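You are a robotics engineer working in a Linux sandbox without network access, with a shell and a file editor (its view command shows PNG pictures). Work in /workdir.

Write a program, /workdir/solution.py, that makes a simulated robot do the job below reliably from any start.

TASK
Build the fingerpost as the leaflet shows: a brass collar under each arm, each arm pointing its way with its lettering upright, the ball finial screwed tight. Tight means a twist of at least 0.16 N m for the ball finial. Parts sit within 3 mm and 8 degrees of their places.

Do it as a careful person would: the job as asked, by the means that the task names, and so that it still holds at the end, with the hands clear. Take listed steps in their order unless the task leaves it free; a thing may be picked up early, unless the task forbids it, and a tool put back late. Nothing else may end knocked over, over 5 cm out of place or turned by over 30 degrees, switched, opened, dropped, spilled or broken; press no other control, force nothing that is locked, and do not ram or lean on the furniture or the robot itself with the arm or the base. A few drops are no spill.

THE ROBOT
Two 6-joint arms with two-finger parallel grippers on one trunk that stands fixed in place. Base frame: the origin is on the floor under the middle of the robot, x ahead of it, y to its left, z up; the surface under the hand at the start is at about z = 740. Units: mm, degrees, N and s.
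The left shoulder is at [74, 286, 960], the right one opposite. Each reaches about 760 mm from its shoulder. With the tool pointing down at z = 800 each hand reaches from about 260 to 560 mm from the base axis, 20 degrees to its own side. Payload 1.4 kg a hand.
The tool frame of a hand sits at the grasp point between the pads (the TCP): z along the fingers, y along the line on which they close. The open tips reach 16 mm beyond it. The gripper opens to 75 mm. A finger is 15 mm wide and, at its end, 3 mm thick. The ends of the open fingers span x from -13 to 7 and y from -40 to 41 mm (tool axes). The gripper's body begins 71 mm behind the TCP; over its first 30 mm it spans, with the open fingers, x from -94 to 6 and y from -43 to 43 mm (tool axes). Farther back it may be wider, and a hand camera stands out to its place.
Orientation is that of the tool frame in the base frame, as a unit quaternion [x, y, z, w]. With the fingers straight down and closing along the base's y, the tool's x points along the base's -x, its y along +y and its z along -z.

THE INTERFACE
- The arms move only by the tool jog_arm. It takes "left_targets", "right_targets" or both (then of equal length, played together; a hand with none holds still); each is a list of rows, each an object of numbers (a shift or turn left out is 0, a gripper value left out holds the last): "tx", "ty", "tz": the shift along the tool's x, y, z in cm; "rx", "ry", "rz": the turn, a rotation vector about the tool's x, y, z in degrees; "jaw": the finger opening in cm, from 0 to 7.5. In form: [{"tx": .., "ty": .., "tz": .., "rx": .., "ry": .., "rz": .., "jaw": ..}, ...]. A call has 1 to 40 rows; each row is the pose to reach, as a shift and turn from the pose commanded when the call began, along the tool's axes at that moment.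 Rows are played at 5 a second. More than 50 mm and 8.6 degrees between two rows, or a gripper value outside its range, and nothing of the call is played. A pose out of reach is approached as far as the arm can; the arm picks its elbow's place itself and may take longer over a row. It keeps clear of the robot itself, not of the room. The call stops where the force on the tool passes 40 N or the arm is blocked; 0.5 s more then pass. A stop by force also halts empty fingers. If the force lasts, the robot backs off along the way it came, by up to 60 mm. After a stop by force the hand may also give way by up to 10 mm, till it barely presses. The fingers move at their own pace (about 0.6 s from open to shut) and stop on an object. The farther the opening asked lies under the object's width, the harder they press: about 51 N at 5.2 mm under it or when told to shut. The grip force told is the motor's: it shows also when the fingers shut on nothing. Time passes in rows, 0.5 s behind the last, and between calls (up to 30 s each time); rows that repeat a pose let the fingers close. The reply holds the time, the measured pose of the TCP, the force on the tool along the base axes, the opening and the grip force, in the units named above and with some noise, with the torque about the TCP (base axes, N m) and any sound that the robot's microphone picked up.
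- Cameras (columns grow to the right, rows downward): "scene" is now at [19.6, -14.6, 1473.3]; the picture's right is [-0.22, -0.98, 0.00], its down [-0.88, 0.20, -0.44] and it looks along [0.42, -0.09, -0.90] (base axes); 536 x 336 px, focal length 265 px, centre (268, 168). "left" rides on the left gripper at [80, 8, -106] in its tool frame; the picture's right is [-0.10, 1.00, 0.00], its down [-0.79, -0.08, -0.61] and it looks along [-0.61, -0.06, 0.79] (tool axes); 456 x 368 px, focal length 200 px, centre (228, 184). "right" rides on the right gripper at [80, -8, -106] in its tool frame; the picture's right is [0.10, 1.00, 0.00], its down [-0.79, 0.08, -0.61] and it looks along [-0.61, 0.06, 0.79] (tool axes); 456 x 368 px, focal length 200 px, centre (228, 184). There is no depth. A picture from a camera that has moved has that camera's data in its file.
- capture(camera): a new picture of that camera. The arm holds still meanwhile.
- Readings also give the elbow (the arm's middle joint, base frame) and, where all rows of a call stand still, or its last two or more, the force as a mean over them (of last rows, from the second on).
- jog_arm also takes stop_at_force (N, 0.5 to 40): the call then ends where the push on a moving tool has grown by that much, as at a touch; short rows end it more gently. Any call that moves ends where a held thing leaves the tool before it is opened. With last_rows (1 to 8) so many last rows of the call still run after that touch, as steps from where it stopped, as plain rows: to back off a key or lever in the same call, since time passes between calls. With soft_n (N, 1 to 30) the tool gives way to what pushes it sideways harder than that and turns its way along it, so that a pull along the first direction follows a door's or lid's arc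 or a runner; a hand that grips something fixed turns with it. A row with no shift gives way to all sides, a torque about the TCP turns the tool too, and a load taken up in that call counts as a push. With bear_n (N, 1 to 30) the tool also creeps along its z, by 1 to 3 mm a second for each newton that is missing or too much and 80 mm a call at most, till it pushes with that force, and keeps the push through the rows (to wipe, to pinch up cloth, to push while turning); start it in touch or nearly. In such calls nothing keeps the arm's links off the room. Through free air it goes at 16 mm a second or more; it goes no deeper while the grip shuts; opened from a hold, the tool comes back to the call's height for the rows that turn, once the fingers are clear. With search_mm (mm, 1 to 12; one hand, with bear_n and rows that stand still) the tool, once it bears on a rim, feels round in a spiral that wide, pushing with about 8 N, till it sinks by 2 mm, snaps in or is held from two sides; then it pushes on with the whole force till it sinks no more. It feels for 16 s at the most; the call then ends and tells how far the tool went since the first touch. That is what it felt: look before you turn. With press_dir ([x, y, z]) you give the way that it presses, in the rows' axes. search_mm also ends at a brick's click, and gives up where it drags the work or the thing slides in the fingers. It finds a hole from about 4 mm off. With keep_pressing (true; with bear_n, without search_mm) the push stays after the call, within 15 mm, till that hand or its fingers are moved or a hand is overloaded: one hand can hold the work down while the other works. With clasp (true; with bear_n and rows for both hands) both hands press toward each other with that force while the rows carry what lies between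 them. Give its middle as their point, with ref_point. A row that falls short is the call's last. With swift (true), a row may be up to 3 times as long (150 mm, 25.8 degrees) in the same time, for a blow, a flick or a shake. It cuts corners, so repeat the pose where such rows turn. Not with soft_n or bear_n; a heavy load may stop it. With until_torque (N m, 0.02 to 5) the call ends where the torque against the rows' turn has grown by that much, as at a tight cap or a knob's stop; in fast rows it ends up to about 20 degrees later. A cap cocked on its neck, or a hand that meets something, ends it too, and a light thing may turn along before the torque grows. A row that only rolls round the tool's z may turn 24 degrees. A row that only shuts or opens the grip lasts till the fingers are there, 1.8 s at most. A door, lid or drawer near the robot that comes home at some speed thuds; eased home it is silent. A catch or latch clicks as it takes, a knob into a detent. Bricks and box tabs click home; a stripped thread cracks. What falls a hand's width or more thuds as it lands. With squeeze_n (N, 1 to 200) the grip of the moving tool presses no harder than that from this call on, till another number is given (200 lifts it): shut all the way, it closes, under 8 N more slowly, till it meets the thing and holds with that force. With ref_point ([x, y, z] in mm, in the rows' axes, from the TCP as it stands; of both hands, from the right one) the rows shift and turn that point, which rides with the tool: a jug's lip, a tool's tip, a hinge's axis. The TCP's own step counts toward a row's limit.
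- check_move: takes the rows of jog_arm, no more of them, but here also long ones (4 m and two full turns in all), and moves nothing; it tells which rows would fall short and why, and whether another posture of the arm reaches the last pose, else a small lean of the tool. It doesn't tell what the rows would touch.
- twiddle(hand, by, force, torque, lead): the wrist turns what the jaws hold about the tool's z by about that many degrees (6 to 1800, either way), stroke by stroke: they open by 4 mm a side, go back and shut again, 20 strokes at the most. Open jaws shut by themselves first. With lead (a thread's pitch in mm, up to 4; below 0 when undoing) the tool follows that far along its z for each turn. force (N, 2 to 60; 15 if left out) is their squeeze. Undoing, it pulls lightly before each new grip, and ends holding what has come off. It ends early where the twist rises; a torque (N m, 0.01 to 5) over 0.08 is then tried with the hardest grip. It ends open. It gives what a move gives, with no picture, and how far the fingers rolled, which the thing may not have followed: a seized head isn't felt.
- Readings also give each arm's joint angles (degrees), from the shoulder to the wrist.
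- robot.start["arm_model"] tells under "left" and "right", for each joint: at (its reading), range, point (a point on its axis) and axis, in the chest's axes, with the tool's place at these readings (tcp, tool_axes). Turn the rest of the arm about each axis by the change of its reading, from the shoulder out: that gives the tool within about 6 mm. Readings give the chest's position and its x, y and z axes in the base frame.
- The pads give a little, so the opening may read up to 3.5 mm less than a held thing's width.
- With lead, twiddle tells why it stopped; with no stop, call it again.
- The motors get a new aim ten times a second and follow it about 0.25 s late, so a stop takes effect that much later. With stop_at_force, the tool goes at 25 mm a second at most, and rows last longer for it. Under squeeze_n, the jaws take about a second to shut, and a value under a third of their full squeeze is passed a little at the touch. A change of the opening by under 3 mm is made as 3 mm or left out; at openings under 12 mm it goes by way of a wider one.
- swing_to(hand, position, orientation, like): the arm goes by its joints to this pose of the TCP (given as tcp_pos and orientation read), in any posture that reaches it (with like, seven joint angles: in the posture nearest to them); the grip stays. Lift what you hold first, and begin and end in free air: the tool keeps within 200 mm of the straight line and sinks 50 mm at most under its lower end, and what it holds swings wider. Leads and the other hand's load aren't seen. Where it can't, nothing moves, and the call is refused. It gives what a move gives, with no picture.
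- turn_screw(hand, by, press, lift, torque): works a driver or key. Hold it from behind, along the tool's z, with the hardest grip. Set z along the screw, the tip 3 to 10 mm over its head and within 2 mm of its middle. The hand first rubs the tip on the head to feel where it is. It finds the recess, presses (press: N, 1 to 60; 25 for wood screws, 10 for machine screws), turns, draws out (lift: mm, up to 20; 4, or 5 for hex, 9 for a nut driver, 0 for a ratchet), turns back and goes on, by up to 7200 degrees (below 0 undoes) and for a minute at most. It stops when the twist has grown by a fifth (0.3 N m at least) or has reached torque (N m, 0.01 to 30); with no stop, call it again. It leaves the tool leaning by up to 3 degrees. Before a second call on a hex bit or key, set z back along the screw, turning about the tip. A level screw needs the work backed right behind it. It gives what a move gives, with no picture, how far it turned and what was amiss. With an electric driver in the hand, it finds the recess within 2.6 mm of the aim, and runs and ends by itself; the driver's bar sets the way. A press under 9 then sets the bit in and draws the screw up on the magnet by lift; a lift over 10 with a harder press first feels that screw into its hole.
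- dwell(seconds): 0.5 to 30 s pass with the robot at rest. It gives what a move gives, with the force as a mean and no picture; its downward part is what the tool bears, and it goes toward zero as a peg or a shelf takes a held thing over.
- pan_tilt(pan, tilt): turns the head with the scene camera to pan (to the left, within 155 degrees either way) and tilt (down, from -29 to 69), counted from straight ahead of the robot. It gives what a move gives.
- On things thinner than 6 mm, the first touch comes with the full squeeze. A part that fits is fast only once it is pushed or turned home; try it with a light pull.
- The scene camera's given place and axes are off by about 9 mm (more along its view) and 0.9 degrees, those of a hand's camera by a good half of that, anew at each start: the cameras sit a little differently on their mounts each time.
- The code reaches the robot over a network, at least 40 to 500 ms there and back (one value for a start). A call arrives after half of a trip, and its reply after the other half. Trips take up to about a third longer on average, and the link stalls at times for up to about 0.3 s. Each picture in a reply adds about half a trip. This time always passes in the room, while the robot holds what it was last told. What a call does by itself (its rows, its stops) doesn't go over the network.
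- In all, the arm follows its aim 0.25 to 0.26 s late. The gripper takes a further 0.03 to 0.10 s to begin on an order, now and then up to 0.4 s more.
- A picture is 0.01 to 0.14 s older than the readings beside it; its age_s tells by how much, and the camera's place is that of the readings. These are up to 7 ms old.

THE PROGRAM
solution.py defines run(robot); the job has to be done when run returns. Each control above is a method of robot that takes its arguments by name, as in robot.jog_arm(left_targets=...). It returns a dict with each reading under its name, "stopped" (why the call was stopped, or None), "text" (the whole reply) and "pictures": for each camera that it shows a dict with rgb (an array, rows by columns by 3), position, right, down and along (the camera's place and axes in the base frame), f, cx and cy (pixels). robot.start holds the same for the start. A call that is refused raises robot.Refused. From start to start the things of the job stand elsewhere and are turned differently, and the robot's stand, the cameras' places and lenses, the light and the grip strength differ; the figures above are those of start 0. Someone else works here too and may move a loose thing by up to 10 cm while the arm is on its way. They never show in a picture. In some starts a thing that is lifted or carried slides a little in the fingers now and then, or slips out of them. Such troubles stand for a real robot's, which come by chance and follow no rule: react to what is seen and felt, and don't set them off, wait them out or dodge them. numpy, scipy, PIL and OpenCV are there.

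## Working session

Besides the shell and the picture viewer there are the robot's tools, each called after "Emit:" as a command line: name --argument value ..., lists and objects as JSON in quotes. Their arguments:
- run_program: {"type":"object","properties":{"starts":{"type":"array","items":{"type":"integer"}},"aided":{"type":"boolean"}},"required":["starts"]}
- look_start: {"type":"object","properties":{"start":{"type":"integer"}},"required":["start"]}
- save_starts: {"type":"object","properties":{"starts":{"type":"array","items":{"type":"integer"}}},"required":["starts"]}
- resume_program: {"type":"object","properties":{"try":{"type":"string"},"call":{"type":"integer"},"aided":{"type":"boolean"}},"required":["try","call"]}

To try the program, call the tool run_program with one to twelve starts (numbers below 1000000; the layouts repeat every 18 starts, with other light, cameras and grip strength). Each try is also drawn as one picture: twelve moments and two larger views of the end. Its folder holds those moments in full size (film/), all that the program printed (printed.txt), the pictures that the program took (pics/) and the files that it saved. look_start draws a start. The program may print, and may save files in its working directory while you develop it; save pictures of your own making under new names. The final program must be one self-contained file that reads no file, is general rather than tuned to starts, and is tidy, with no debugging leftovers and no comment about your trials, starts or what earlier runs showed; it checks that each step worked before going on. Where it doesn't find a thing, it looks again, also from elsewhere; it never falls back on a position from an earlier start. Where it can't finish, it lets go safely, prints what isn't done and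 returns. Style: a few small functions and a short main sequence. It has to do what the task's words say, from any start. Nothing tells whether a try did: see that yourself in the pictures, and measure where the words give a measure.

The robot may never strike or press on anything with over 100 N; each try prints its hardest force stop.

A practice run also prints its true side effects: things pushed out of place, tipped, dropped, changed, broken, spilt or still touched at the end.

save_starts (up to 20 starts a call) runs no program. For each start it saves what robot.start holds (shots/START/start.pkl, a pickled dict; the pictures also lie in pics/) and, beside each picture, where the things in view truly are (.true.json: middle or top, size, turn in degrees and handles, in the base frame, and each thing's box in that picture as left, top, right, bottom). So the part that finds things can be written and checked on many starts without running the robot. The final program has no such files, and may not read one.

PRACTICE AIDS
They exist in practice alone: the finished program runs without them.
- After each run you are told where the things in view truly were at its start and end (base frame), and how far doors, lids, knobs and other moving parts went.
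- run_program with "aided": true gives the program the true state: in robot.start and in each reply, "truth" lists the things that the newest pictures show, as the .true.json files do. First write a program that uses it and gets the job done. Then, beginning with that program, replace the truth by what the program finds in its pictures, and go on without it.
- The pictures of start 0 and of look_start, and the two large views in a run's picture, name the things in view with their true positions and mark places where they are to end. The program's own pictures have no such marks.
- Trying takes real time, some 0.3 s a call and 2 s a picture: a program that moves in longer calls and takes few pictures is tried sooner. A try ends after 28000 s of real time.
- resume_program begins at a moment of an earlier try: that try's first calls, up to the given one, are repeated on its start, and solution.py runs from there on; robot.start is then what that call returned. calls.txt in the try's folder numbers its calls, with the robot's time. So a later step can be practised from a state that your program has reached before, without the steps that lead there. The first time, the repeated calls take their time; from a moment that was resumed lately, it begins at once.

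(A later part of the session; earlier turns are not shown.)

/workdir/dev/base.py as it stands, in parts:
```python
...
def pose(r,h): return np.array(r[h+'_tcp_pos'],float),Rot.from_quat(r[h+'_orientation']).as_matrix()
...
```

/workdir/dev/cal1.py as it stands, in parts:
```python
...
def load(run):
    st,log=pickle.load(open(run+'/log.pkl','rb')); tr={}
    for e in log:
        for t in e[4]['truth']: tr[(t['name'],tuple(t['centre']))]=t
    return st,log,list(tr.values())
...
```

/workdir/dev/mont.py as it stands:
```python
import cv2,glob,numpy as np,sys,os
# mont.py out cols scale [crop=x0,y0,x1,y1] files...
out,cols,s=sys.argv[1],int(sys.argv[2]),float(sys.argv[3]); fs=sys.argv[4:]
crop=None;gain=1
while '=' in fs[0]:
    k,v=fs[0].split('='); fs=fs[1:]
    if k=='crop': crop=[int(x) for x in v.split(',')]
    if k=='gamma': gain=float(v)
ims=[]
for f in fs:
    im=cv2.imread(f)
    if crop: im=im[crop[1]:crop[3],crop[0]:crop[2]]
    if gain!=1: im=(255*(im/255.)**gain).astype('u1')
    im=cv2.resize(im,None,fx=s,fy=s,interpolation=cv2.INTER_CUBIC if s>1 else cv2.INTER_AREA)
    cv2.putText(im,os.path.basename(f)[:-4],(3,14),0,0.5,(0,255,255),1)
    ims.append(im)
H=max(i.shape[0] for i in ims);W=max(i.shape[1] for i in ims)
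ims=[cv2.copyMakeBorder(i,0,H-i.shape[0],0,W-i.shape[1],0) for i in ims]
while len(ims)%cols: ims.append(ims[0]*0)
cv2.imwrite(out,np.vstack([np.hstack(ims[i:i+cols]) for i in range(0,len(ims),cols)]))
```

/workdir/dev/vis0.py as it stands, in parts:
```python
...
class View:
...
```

View /tmp/m.png

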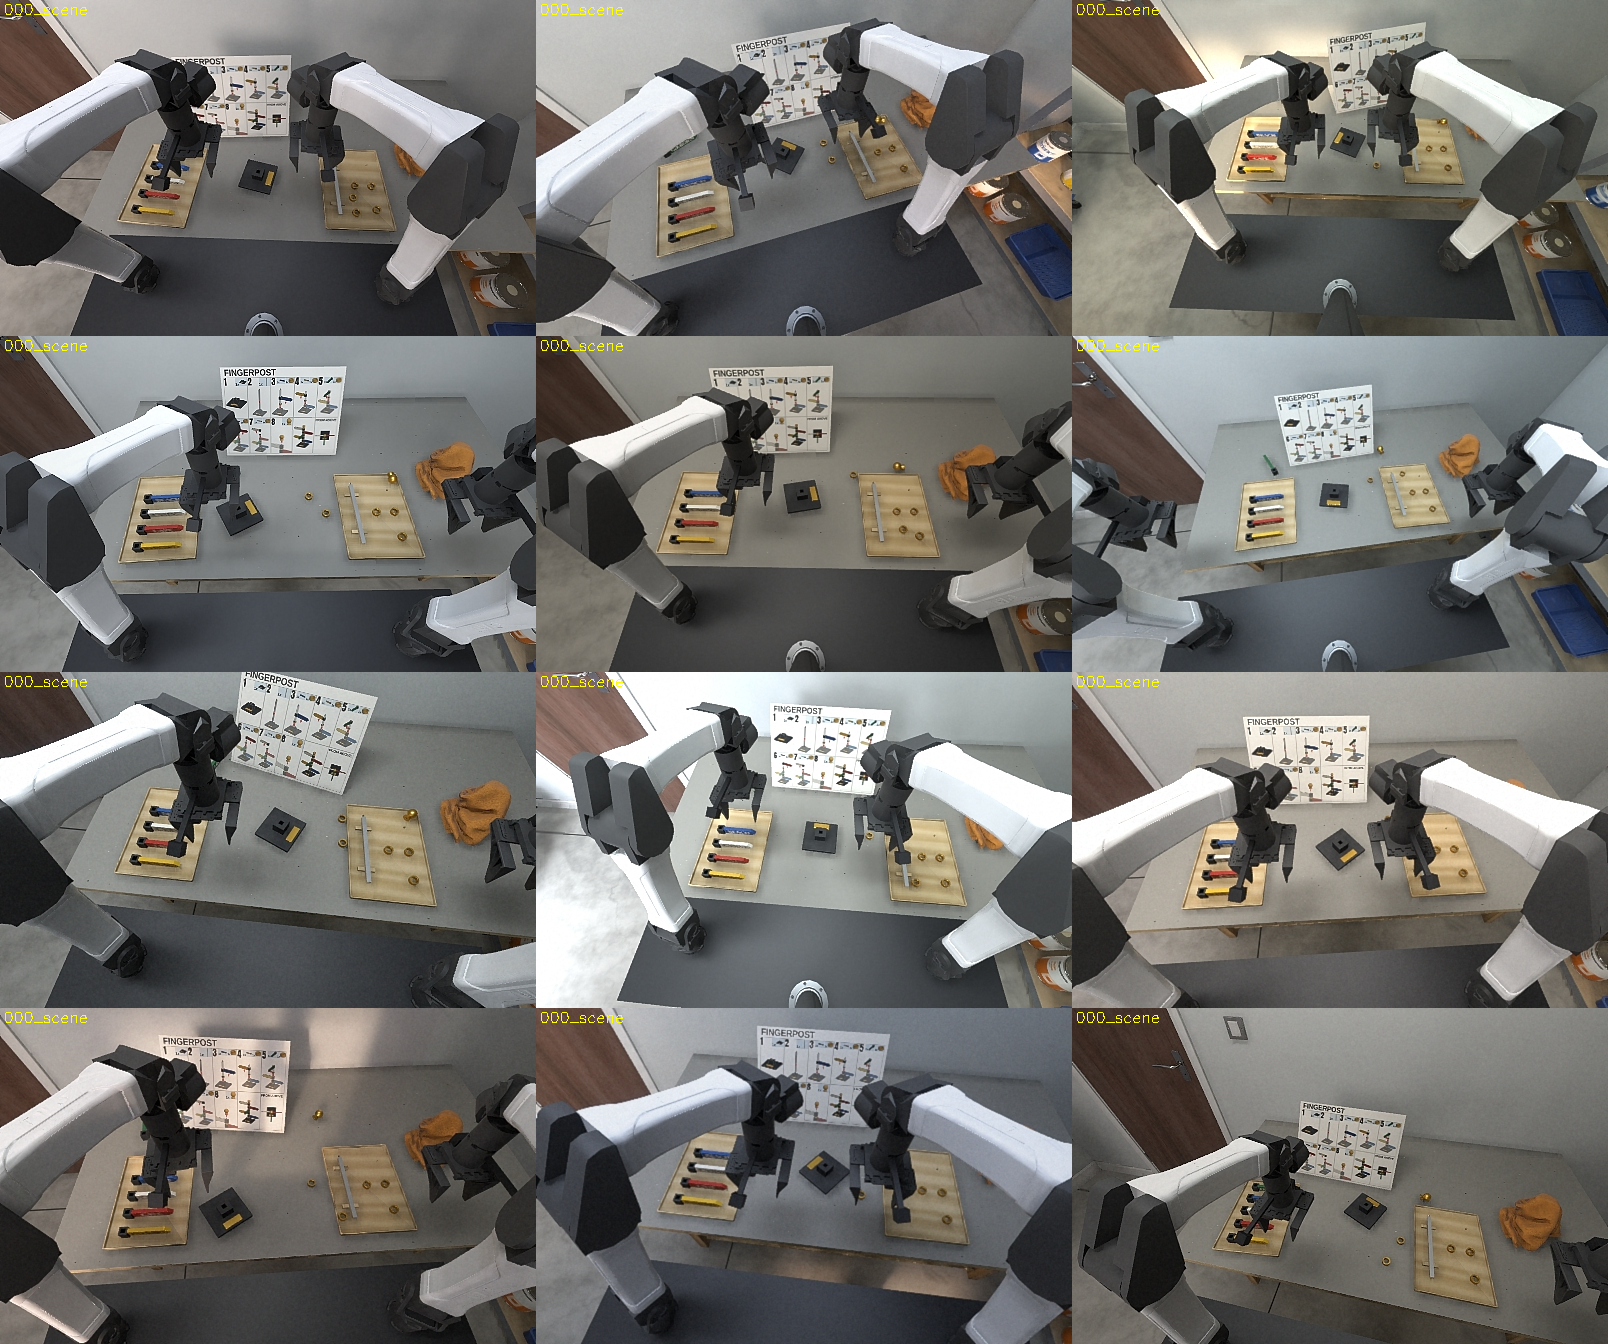

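```bash
cd /workdir; python dev/mont.py /tmp/m.png 3 1.3 runs/012_start0/pics/{343,348,364,390,394,401}_right.png; ls runs/01[01]_start0/pics runs/00[6-9]_start0/pics | grep png | tr '\n' ' '; python - <<'E'
import pickle,numpy as np
for s in range(18):
    d=pickle.load(open(f'shots/{s}/start.pkl','rb')); print(s,np.round(d['left_tcp_pos']),np.round(d['right_tcp_pos']),np.round(d['left_orientation'],1),np.round(d['right_orientation'],1))
print(d.keys())
E
```

```text
000_left.png 000_right.png 000_scene.png 122_scene.png 146_scene.png 147_scene.png 156_right.png 162_right.png 164_right.png 167_right.png 171_scene.png 175_left.png 186_right.png 187_left.png 192_left.png 201_left.png 173_scene.png 178_left.png 189_right.png 190_left.png 195_left.png 197_right.png 206_left.png 208_left.png 213_left.png 219_left.png 228_right.png 232_right.png 235_right.png 243_right.png 247_right.png 248_left.png 254_right.png 255_left.png 261_left.png 264_left.png 221_left.png 230_right.png 233_right.png 236_right.png 244_right.png 248_right.png 249_left.png 256_right.png 257_left.png 263_left.png 267_left.png 275_left.png 284_left.png 290_left.png 293_left.png 304_left.png 308_left.png 309_right.png 316_left.png 317_right.png 323_right.png 326_scene.png 328_left.png 285_left.png 288_left.png 303_left.png 311_left.png 315_left.png 321_left.png 328_left.png 331_scene.png 333_left.png 0 [269.  46. 966.] [ 361. -228.  965.] [ 0.  1. -0. -0.] [ 0.  1.  0. -0.]
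1 [ 282.  179. 1008.] [ 315. -108.  986.] [ 0.  1. -0.  0.] [-0.  1.  0. -0.]
2 [ 273.   45. 1006.] [ 349. -232.  966.] [ 0.  1. -0.  0.] [-0.  1.  0.  0.]
3 [314. 110. 966.] [ 310. -123.  993.] [ 0.  1. -0. -0.] [-0.  1.  0. -0.]
4 [310. 122. 966.] [ 272. -451.  964.] [ 0.  1. -0.  0.] [ 0.  1. -0.  0.]
5 [302. 144. 966.] [ 274. -443.  964.] [0. 1. 0. 0.] [ 0.  1. -0.  0.]
6 [277. 446. 965.] [ 248. -483.  965.] [-0.  1.  0.  0.] [ 0.  1. -0. -0.]
7 [293. 159. 987.] [ 271. -451.  965.] [ 0.  1. -0.  0.] [ 0.  1. -0.  0.]
8 [365. 210. 966.] [ 303. -141.  966.] [-0.  1.  0.  0.] [-0.  1.  0.  0.]
9 [304. 136. 966.] [ 298. -150.  966.] [ 0.  1. -0. -0.] [-0.  1.  0.  0.]
10 [ 304.  135. 1015.] [ 278. -442.  965.] [ 0.  1. -0. -0.] [ 0.  1. -0. -0.]
11 [307. 131. 966.] [ 314. -113.  966.] [ 0.  1. -0.  0.] [-0.  1.  0.  0.]
12 [318. 236. 965.] [ 288. -428.  964.] [-0.  1.  0.  0.] [ 0.  1. -0. -0.]
13 [ 274.  193. 1029.] [ 287. -425.  964.] [-0.  1.  0.  0.] [ 0.  1. -0.  0.]
14 [335. 295. 965.] [ 292. -412.  964.] [ 0.  1. -0. -0.] [ 0.  1. -0. -0.]
15 [ 230.  500. 1030.] [321. -93. 966.] [-0.  1.  0. -0.] [-0.  1. -0.  0.]
16 [330. 215. 966.] [ 313. -117.  966.] [ 0.  1. -0. -0.] [-0.  1.  0.  0.]
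17 [315. 106. 966.] [ 303. -138.  965.] [ 0.  1. -0.  0.] [-0.  1.  0. -0.]
dict_keys(['stopped', 'text', 'time', 'left_tcp_pos', 'left_orientation', 'left_contact_force', 'left_moment', 'left_gripper_width', 'left_finger_force', 'left_joint angles', 'left_elbow', 'right_tcp_pos', 'right_orientation', 'right_contact_force', 'right_moment', 'right_gripper_width', 'right_finger_force', 'right_joint angles', 'right_elbow', 'chest position', 'chest axes', 'head pan, tilt', 'pictures', 'arm_model'])
```

View /tmp/m.png

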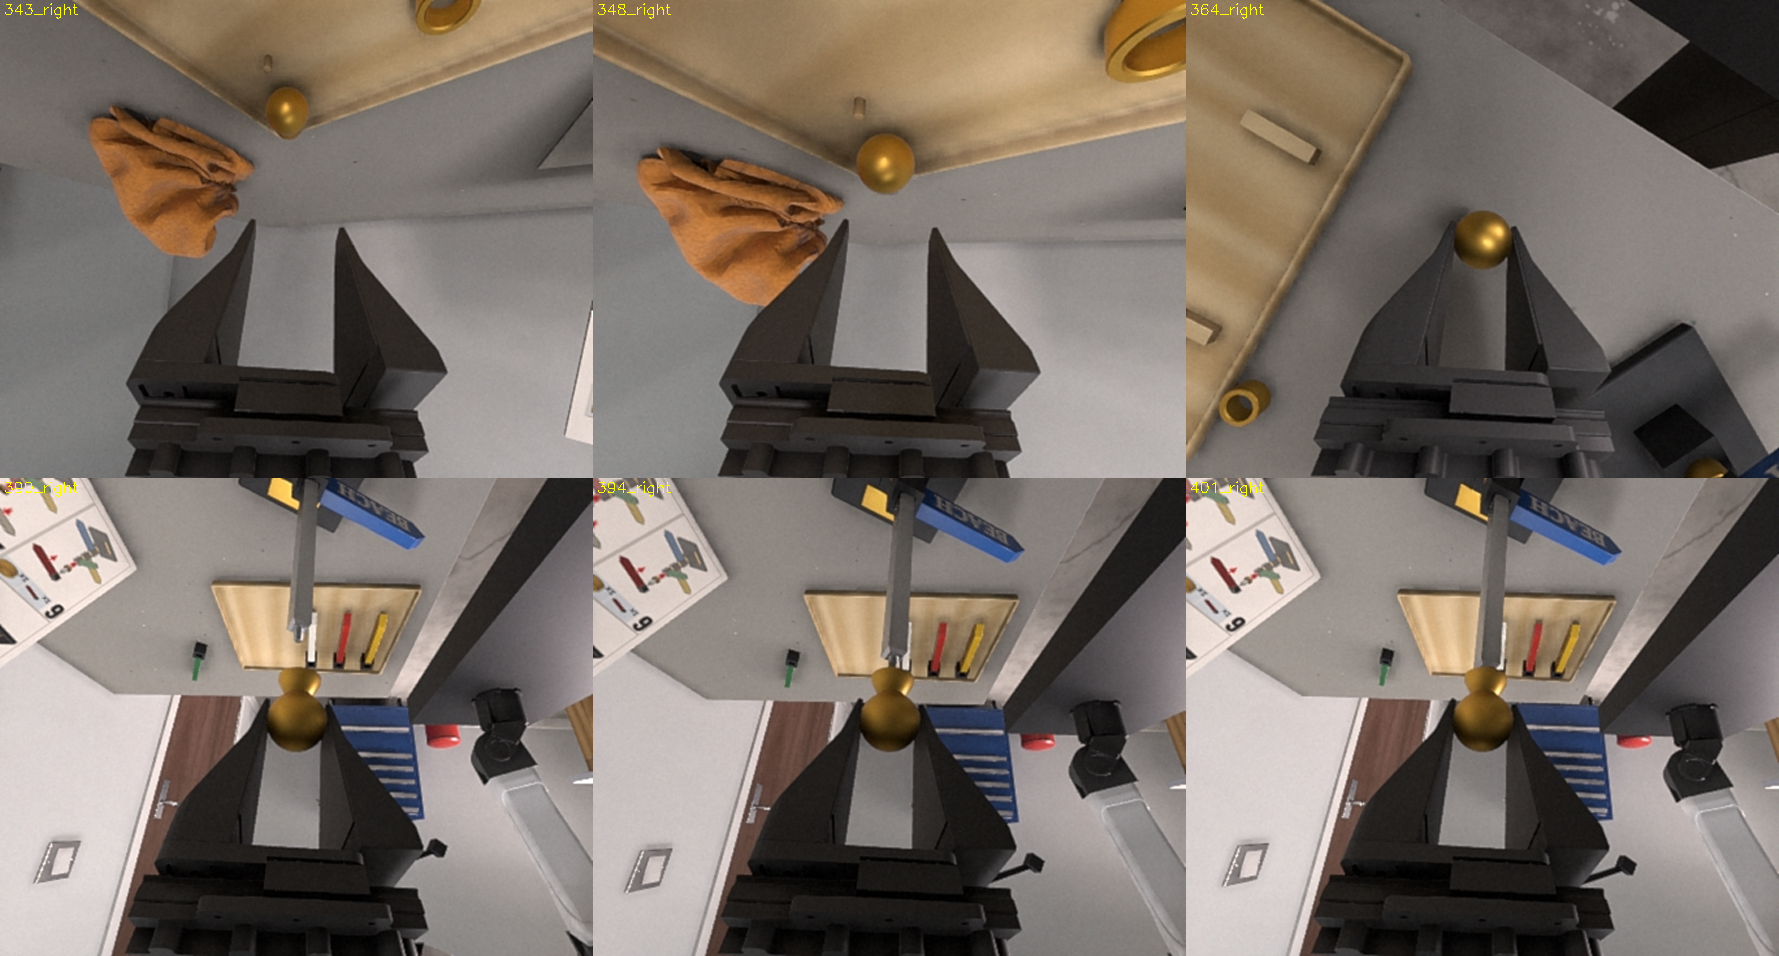

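```bash
cd /workdir/dev; cat > t.py <<'E'
from cal4 import *
CAL=pickle.load(open('cal.pkl','rb'))
st,log,tr=load('../runs/005_start0')
for k in (0,1,2,3,4,5): print(k,log[k][0],log[k][3][log[k][0]+'_gripper_width'])
k=[i for i,e in enumerate(log) if e[0]=='right'][3]; h='right'; x=CAL[(0,h)]; print(x)
v=View(log[k][4]['pictures'][h]); pm,Rm=pose(log[k][3],h)
v.R,v.p=rm(x[9:12])@Rm.T@v.R,Rm.T@(v.p-pm)+x[12:15]; print(v.p,np.round(v.R,3).tolist())
s=4; im=cv2.resize((255*(v.rgb[...,::-1]/255.)**.5).astype('u1'),None,fx=s,fy=s,interpolation=cv2.INTER_CUBIC)
for y in(-37.5,37.5):
  for z in (16,0,-20,-40,-60,-71):
    for xx in (-20,-10,0,10,20):
        u=(v.px(np.array([xx,y,z]))+.5)*s-.5; cv2.circle(im,(int(u[0]),int(u[1])),3,(0,255,0) if xx else (0,0,255),-1)
cv2.imwrite('/tmp/m.png',im[560:])
E
python t.py
```

```text
0 left 75.0
1 left 75.0
2 left 75.0
3 left 75.0
4 left 75.0
5 left 75.0
[-0.1  0.8 -0.1 -2.3  0.1 -2.5 -8.6  1.   0.3  0.4  0.5 -0.1  6.   0.2 -2.8 -0.2 -0.2  0.8]
[  85.8   -6.7 -108.9] [[0.098, -0.791, -0.604], [0.995, 0.083, 0.054], [0.008, -0.607, 0.795]]
```

View /tmp/m.png

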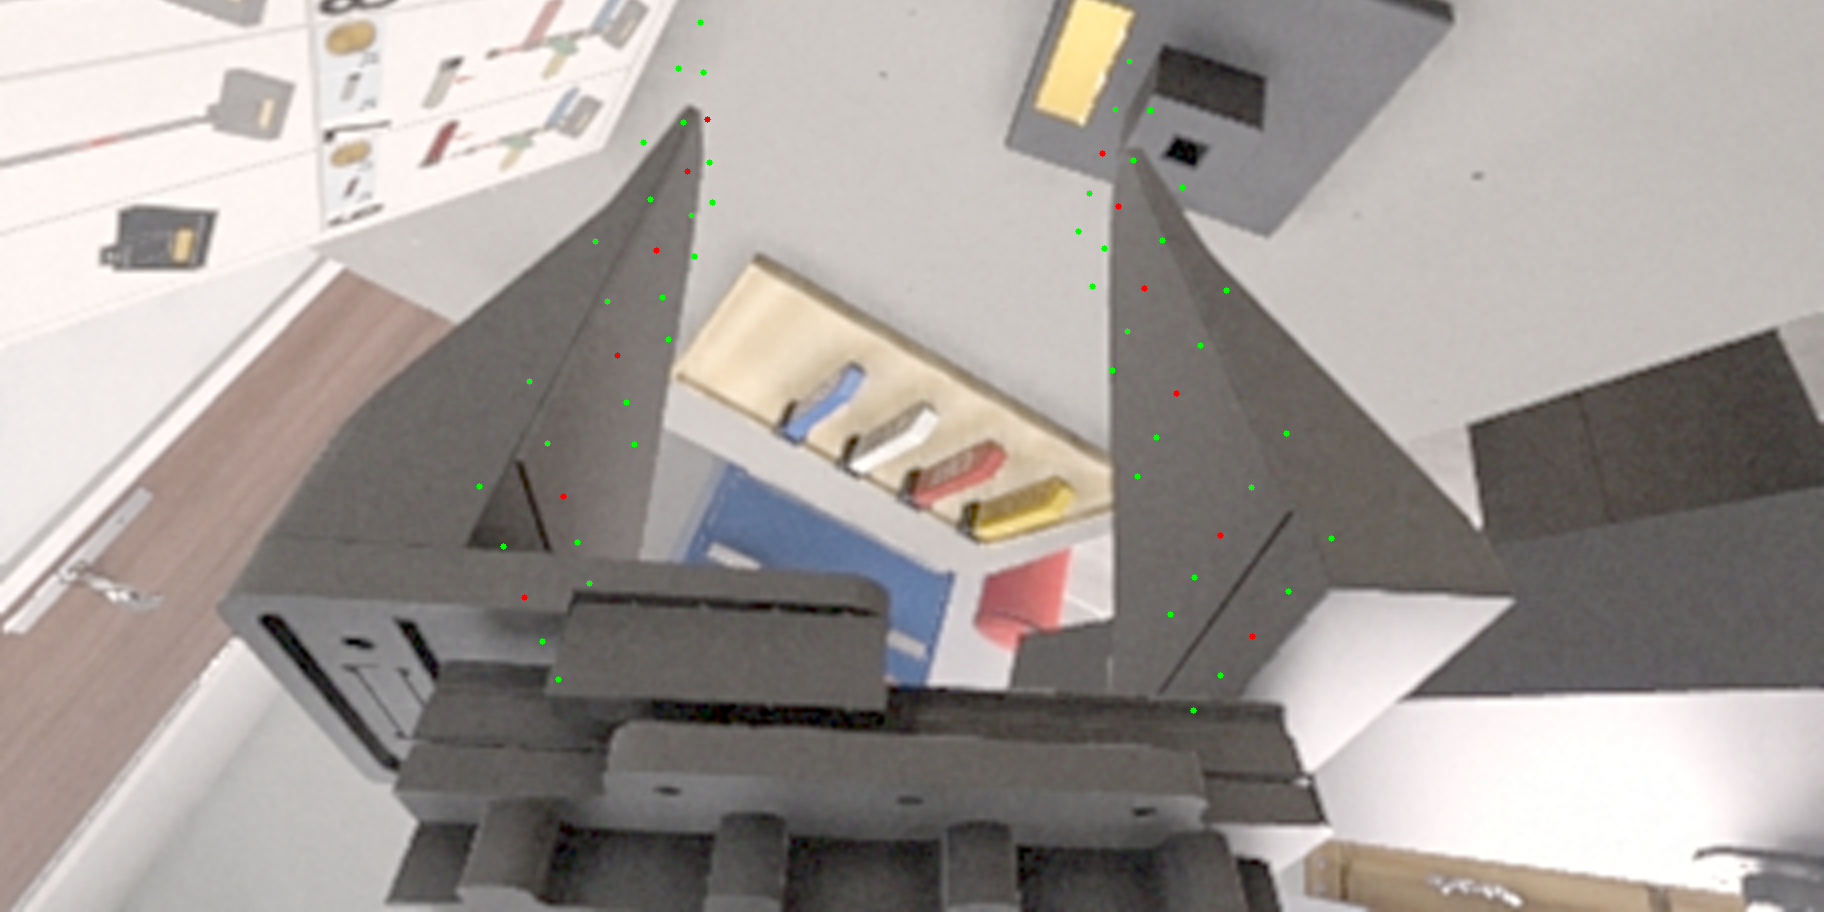

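```bash
cd /workdir/dev; cat > t.py <<'E'
from cal4 import *
CAL=pickle.load(open('cal.pkl','rb')); out=[]
for s0 in (0,4,22):
  st,log,tr=load(f'../runs/005_start{s0}')
  for h in ('left','right'):
    es=[e for e in log if e[0]==h]; x=CAL[(s0,h)]
    g=np.percentile([e[4]['pictures'][h]['rgb'].mean(2) for e in es],80,axis=0).astype('f4')
    v=View(es[0][4]['pictures'][h]); pm,Rm=pose(es[0][3],h); R0,p0=Rm.T@v.R,Rm.T@(v.p-pm)
    v.R,v.p=rm(x[9:12])@R0,p0+x[12:15]
    big=cv2.resize(g,None,fx=4,fy=4,interpolation=cv2.INTER_CUBIC); thr=(np.percentile(g[120:200,130:330],60)+np.percentile(g[120:200,130:330],2))/2
    res=[]
    for sg,(a,b) in ((-1,(130,228)),(1,(228,330))):
        m=big[480:800,a*4:b*4]<thr; top=np.nonzero(m.any(1))[0][0]; u=(np.nonzero(m[top:top+8])[1].mean()+a*4+.5)/4-.5; w=(top+480+.5)/4-.5
        d=v.R@np.r_[(np.array([u,w])-v.c)/v.f,1]; res.append(d)
    t=np.linalg.lstsq(np.c_[res[1],-res[0]],[0,78,0],rcond=None)[0]
    print(s0,h,'f',v.f,'nominal',p0,'corr',x[12:15],'tips',v.p+t[1]*res[0],v.p+t[0]*res[1])
    out.append(cv2.resize(g[130:230,130:330],None,fx=4,fy=4,interpolation=cv2.INTER_CUBIC))
cv2.imwrite('/tmp/m.png',np.vstack([np.hstack(out[i:i+2]) for i in (0,2,4)]))
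E
python t.py
```

```text
0 left f 200.4 nominal [  79.1    8.3 -105.9] corr [-0.3  5.7  0.7] tips [  6.1 -38.9  14.3] [ 6.1 39.1 14.3]
0 right f 200.4 nominal [  80.3   -7.5 -105.9] corr [ 6.   0.2 -2.8] tips [  8.6 -38.8   7.9] [ 8.2 39.2  7.7]
4 left f 200.4 nominal [  80.1    7.1 -106.2] corr [ 0.4 -5.6  3.8] tips [  7.8 -39.8  19.2] [ 7.9 38.2 19.3]
4 right f 200.4 nominal [  78.9   -8.4 -106. ] corr [-3.3  1.2 -6.3] tips [  6.3 -41.2   9.1] [ 6.1 36.8  9. ]
22 left f 200.4 nominal [  79.8    8.3 -106.4] corr [-3.9 -0.2 11. ] tips [  8.  -38.7  20.9] [ 7.8 39.3 20.8]
22 right f 200.4 nominal [  80.6   -8.1 -105.9] corr [ -1.1   1.8 -11.2] tips [  8.4 -40.    8.1] [ 8.1 38.   7.9][ WARN:0@1.143] global loadsave.cpp:1063 imwrite_ Unsupported depth image for selected encoder is fallbacked to CV_8U.
```

View /tmp/m.png

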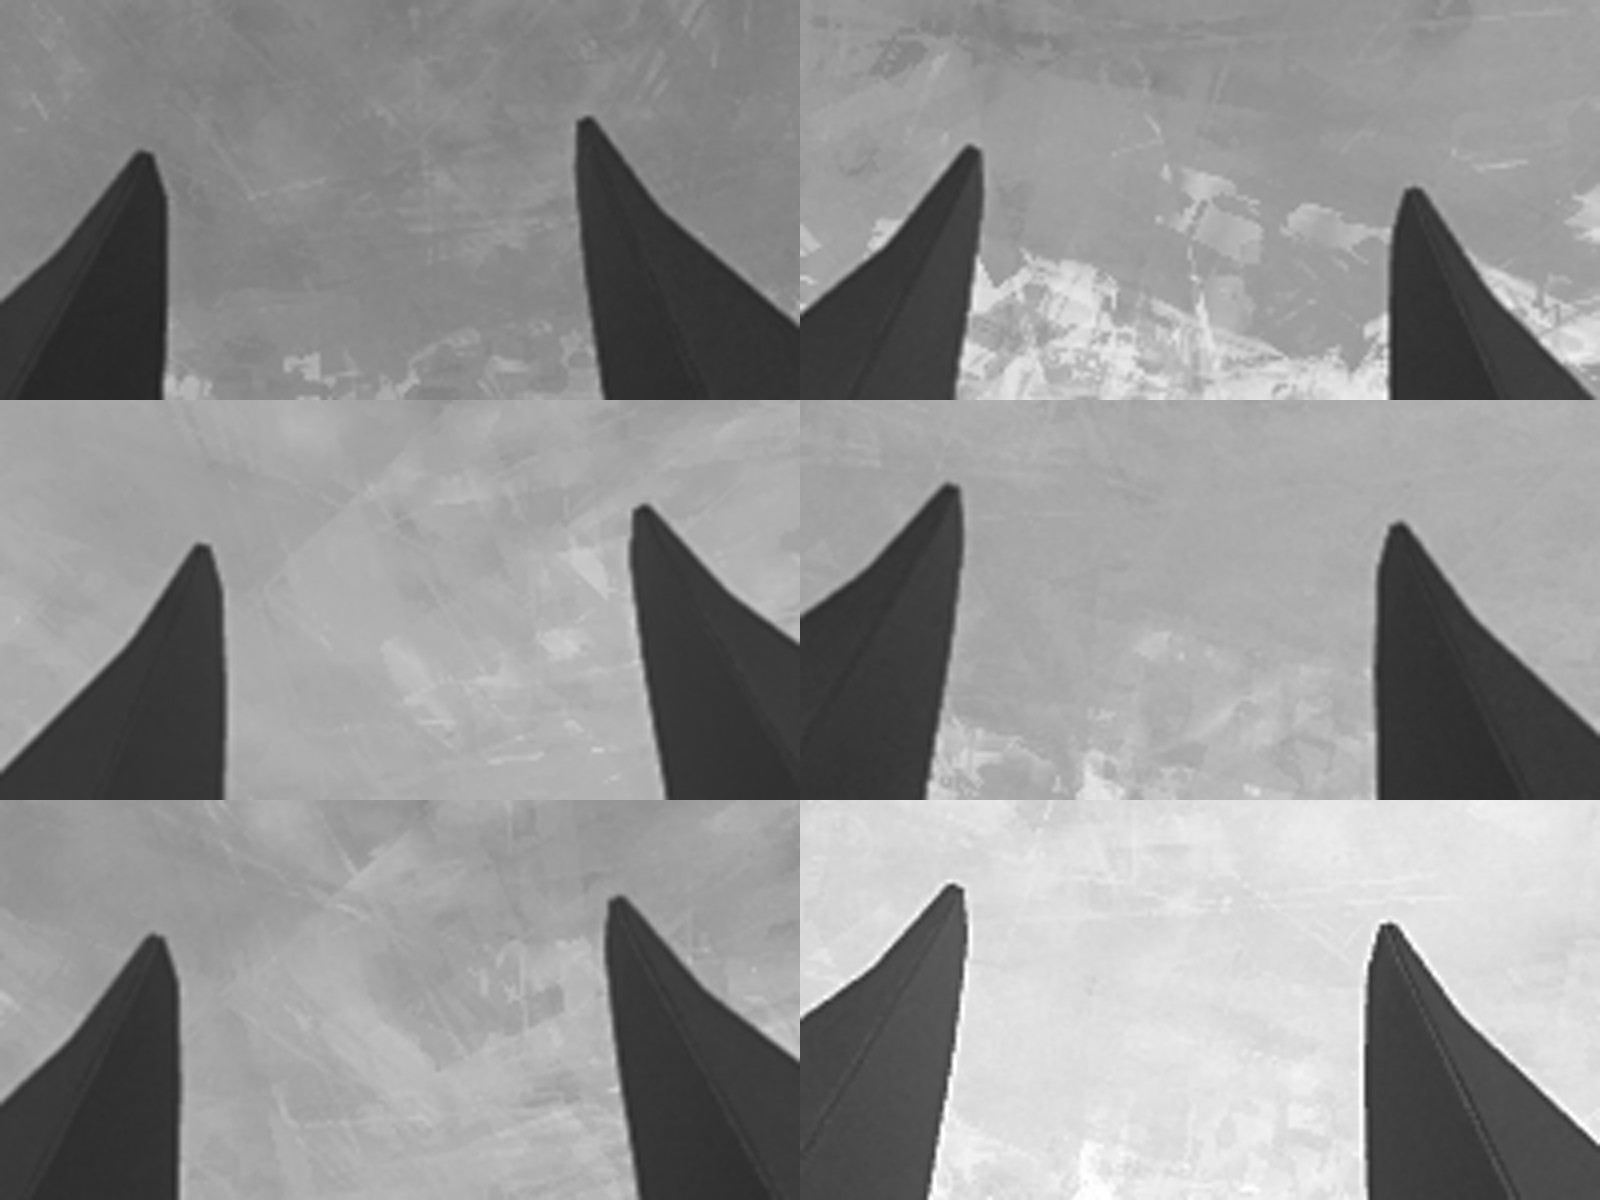

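```bash
cd /workdir/dev; cat > t.py <<'E'
from cal4 import *
CAL=pickle.load(open('cal.pkl','rb')); out=[]
s0,h=22,'right'
st,log,tr=load(f'../runs/005_start{s0}')
es=[e for e in log if e[0]==h]; x=CAL[(s0,h)]
g=np.percentile([e[4]['pictures'][h]['rgb'].mean(2) for e in es],70,axis=0).astype('f4')
v=View(es[0][4]['pictures'][h]); pm,Rm=pose(es[0][3],h); R0,p0=Rm.T@v.R,Rm.T@(v.p-pm)
v.R,v.p=rm(x[9:12])@R0,p0+x[12:15]+[6.5-8.2,1,15-8]
print(v.p)
# rectify onto the inner face planes and the near side plane
s=8
Z,X=np.meshgrid(np.arange(-80,25,1/s),np.arange(30,-50,-1/s))
for y in(-37.5,37.5):
    u=v.px(np.stack([X,X*0+y,Z],-1)).astype('f4'); im=cv2.remap(g,u[...,0],u[...,1],cv2.INTER_CUBIC)
    im=cv2.cvtColor(np.clip(255*(im/160).clip(0)**.6,0,255).astype('u1'),cv2.COLOR_GRAY2BGR)
    for z in range(-80,25,10):
        for xx in range(30,-50,-10): cv2.circle(im,((z+80)*s,(30-xx)*s),2,(0,0,255) if z==0 or xx==0 else (0,255,0),-1)
    out.append(im)
Y,Z=np.meshgrid(np.arange(-105,105,1/s),np.arange(25,-85,-1/s))
u=v.px(np.stack([7-(Z-15)*.06,Y,Z],-1)).astype('f4'); im=cv2.remap(g,u[...,0],u[...,1],cv2.INTER_CUBIC)
im=cv2.cvtColor(np.clip(255*(im/160).clip(0)**.6,0,255).astype('u1'),cv2.COLOR_GRAY2BGR)
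for z in range(-80,25,10):
    for y in range(-100,105,10): cv2.circle(im,((y+105)*s,(25-z)*s),2,(0,0,255) if z==0 or y==0 else (0,255,0),-1)
cv2.imwrite('/tmp/m.png',np.vstack([np.hstack(out),im]))
E
python t.py
```

```text
[  77.8   -5.2 -110.1]
```

View /tmp/m.png

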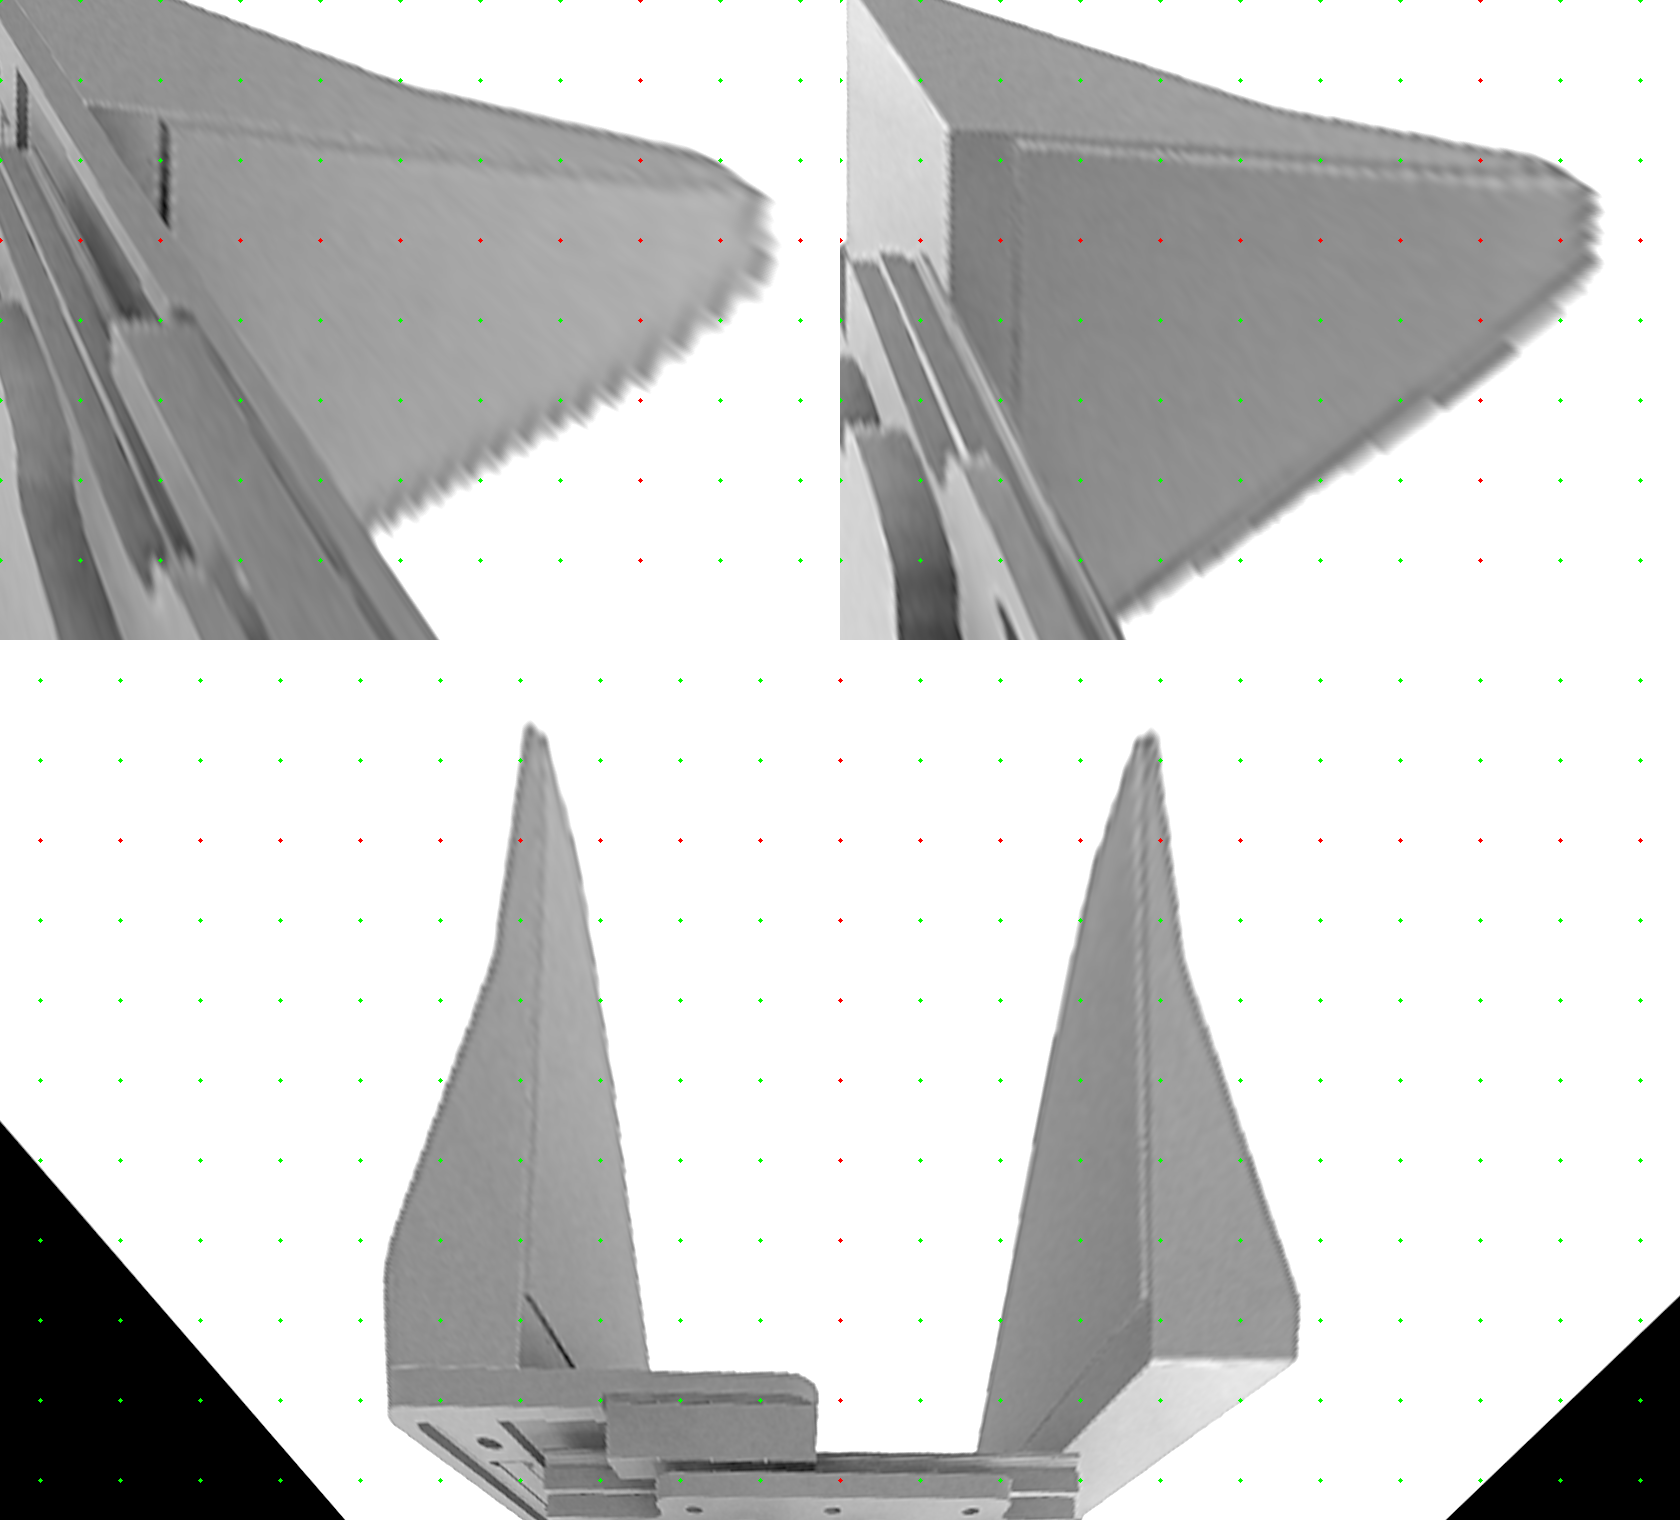

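```bash
cd /workdir/dev; cat > t.py <<'E'
from cal4 import *
best=[]
for s0 in (0,4,22):
  st,log,tr=load(f'../runs/005_start{s0}')
  lf=[t for t in tr if 'leaflet' in t['name']][0]
  for k,e in enumerate(log):
    v=View(e[4]['pictures'][e[0]]); c=np.array(lf['centre'])+Rz(lf['yaw'])@[170,-60,-60]; u=v.px(c); d=(c-v.p)@v.R[:,2]
    if d>0 and 20<u[0]<430 and 20<u[1]<170: best.append((d,s0,k,v.rgb))
best.sort(key=lambda b:b[0]); print([(round(b[0]),b[1],b[2]) for b in best[:6]])
im=cv2.imread('../shots/7/pics/000_scene.png')[0:135,220:390]
ims=[cv2.resize(b[3][::-1,::-1,::-1],None,fx=2,fy=2,interpolation=cv2.INTER_CUBIC) for b in best[:3]]+[cv2.resize(im,(912,736),interpolation=cv2.INTER_CUBIC)]
cv2.imwrite('/tmp/m.png',np.vstack([np.hstack(ims[:2]),np.hstack(ims[2:])]))
E
python t.py; ls ../pics ../runs/002_start1/pics | head -30
```

```text
[(230, 0, 23), (254, 0, 36), (316, 0, 18), (382, 0, 26), (410, 22, 26), (411, 4, 26)]
../pics:

../runs/002_start1/pics:
000_left.json
000_left.png
000_right.json
000_right.png
000_scene.json
000_scene.png
```

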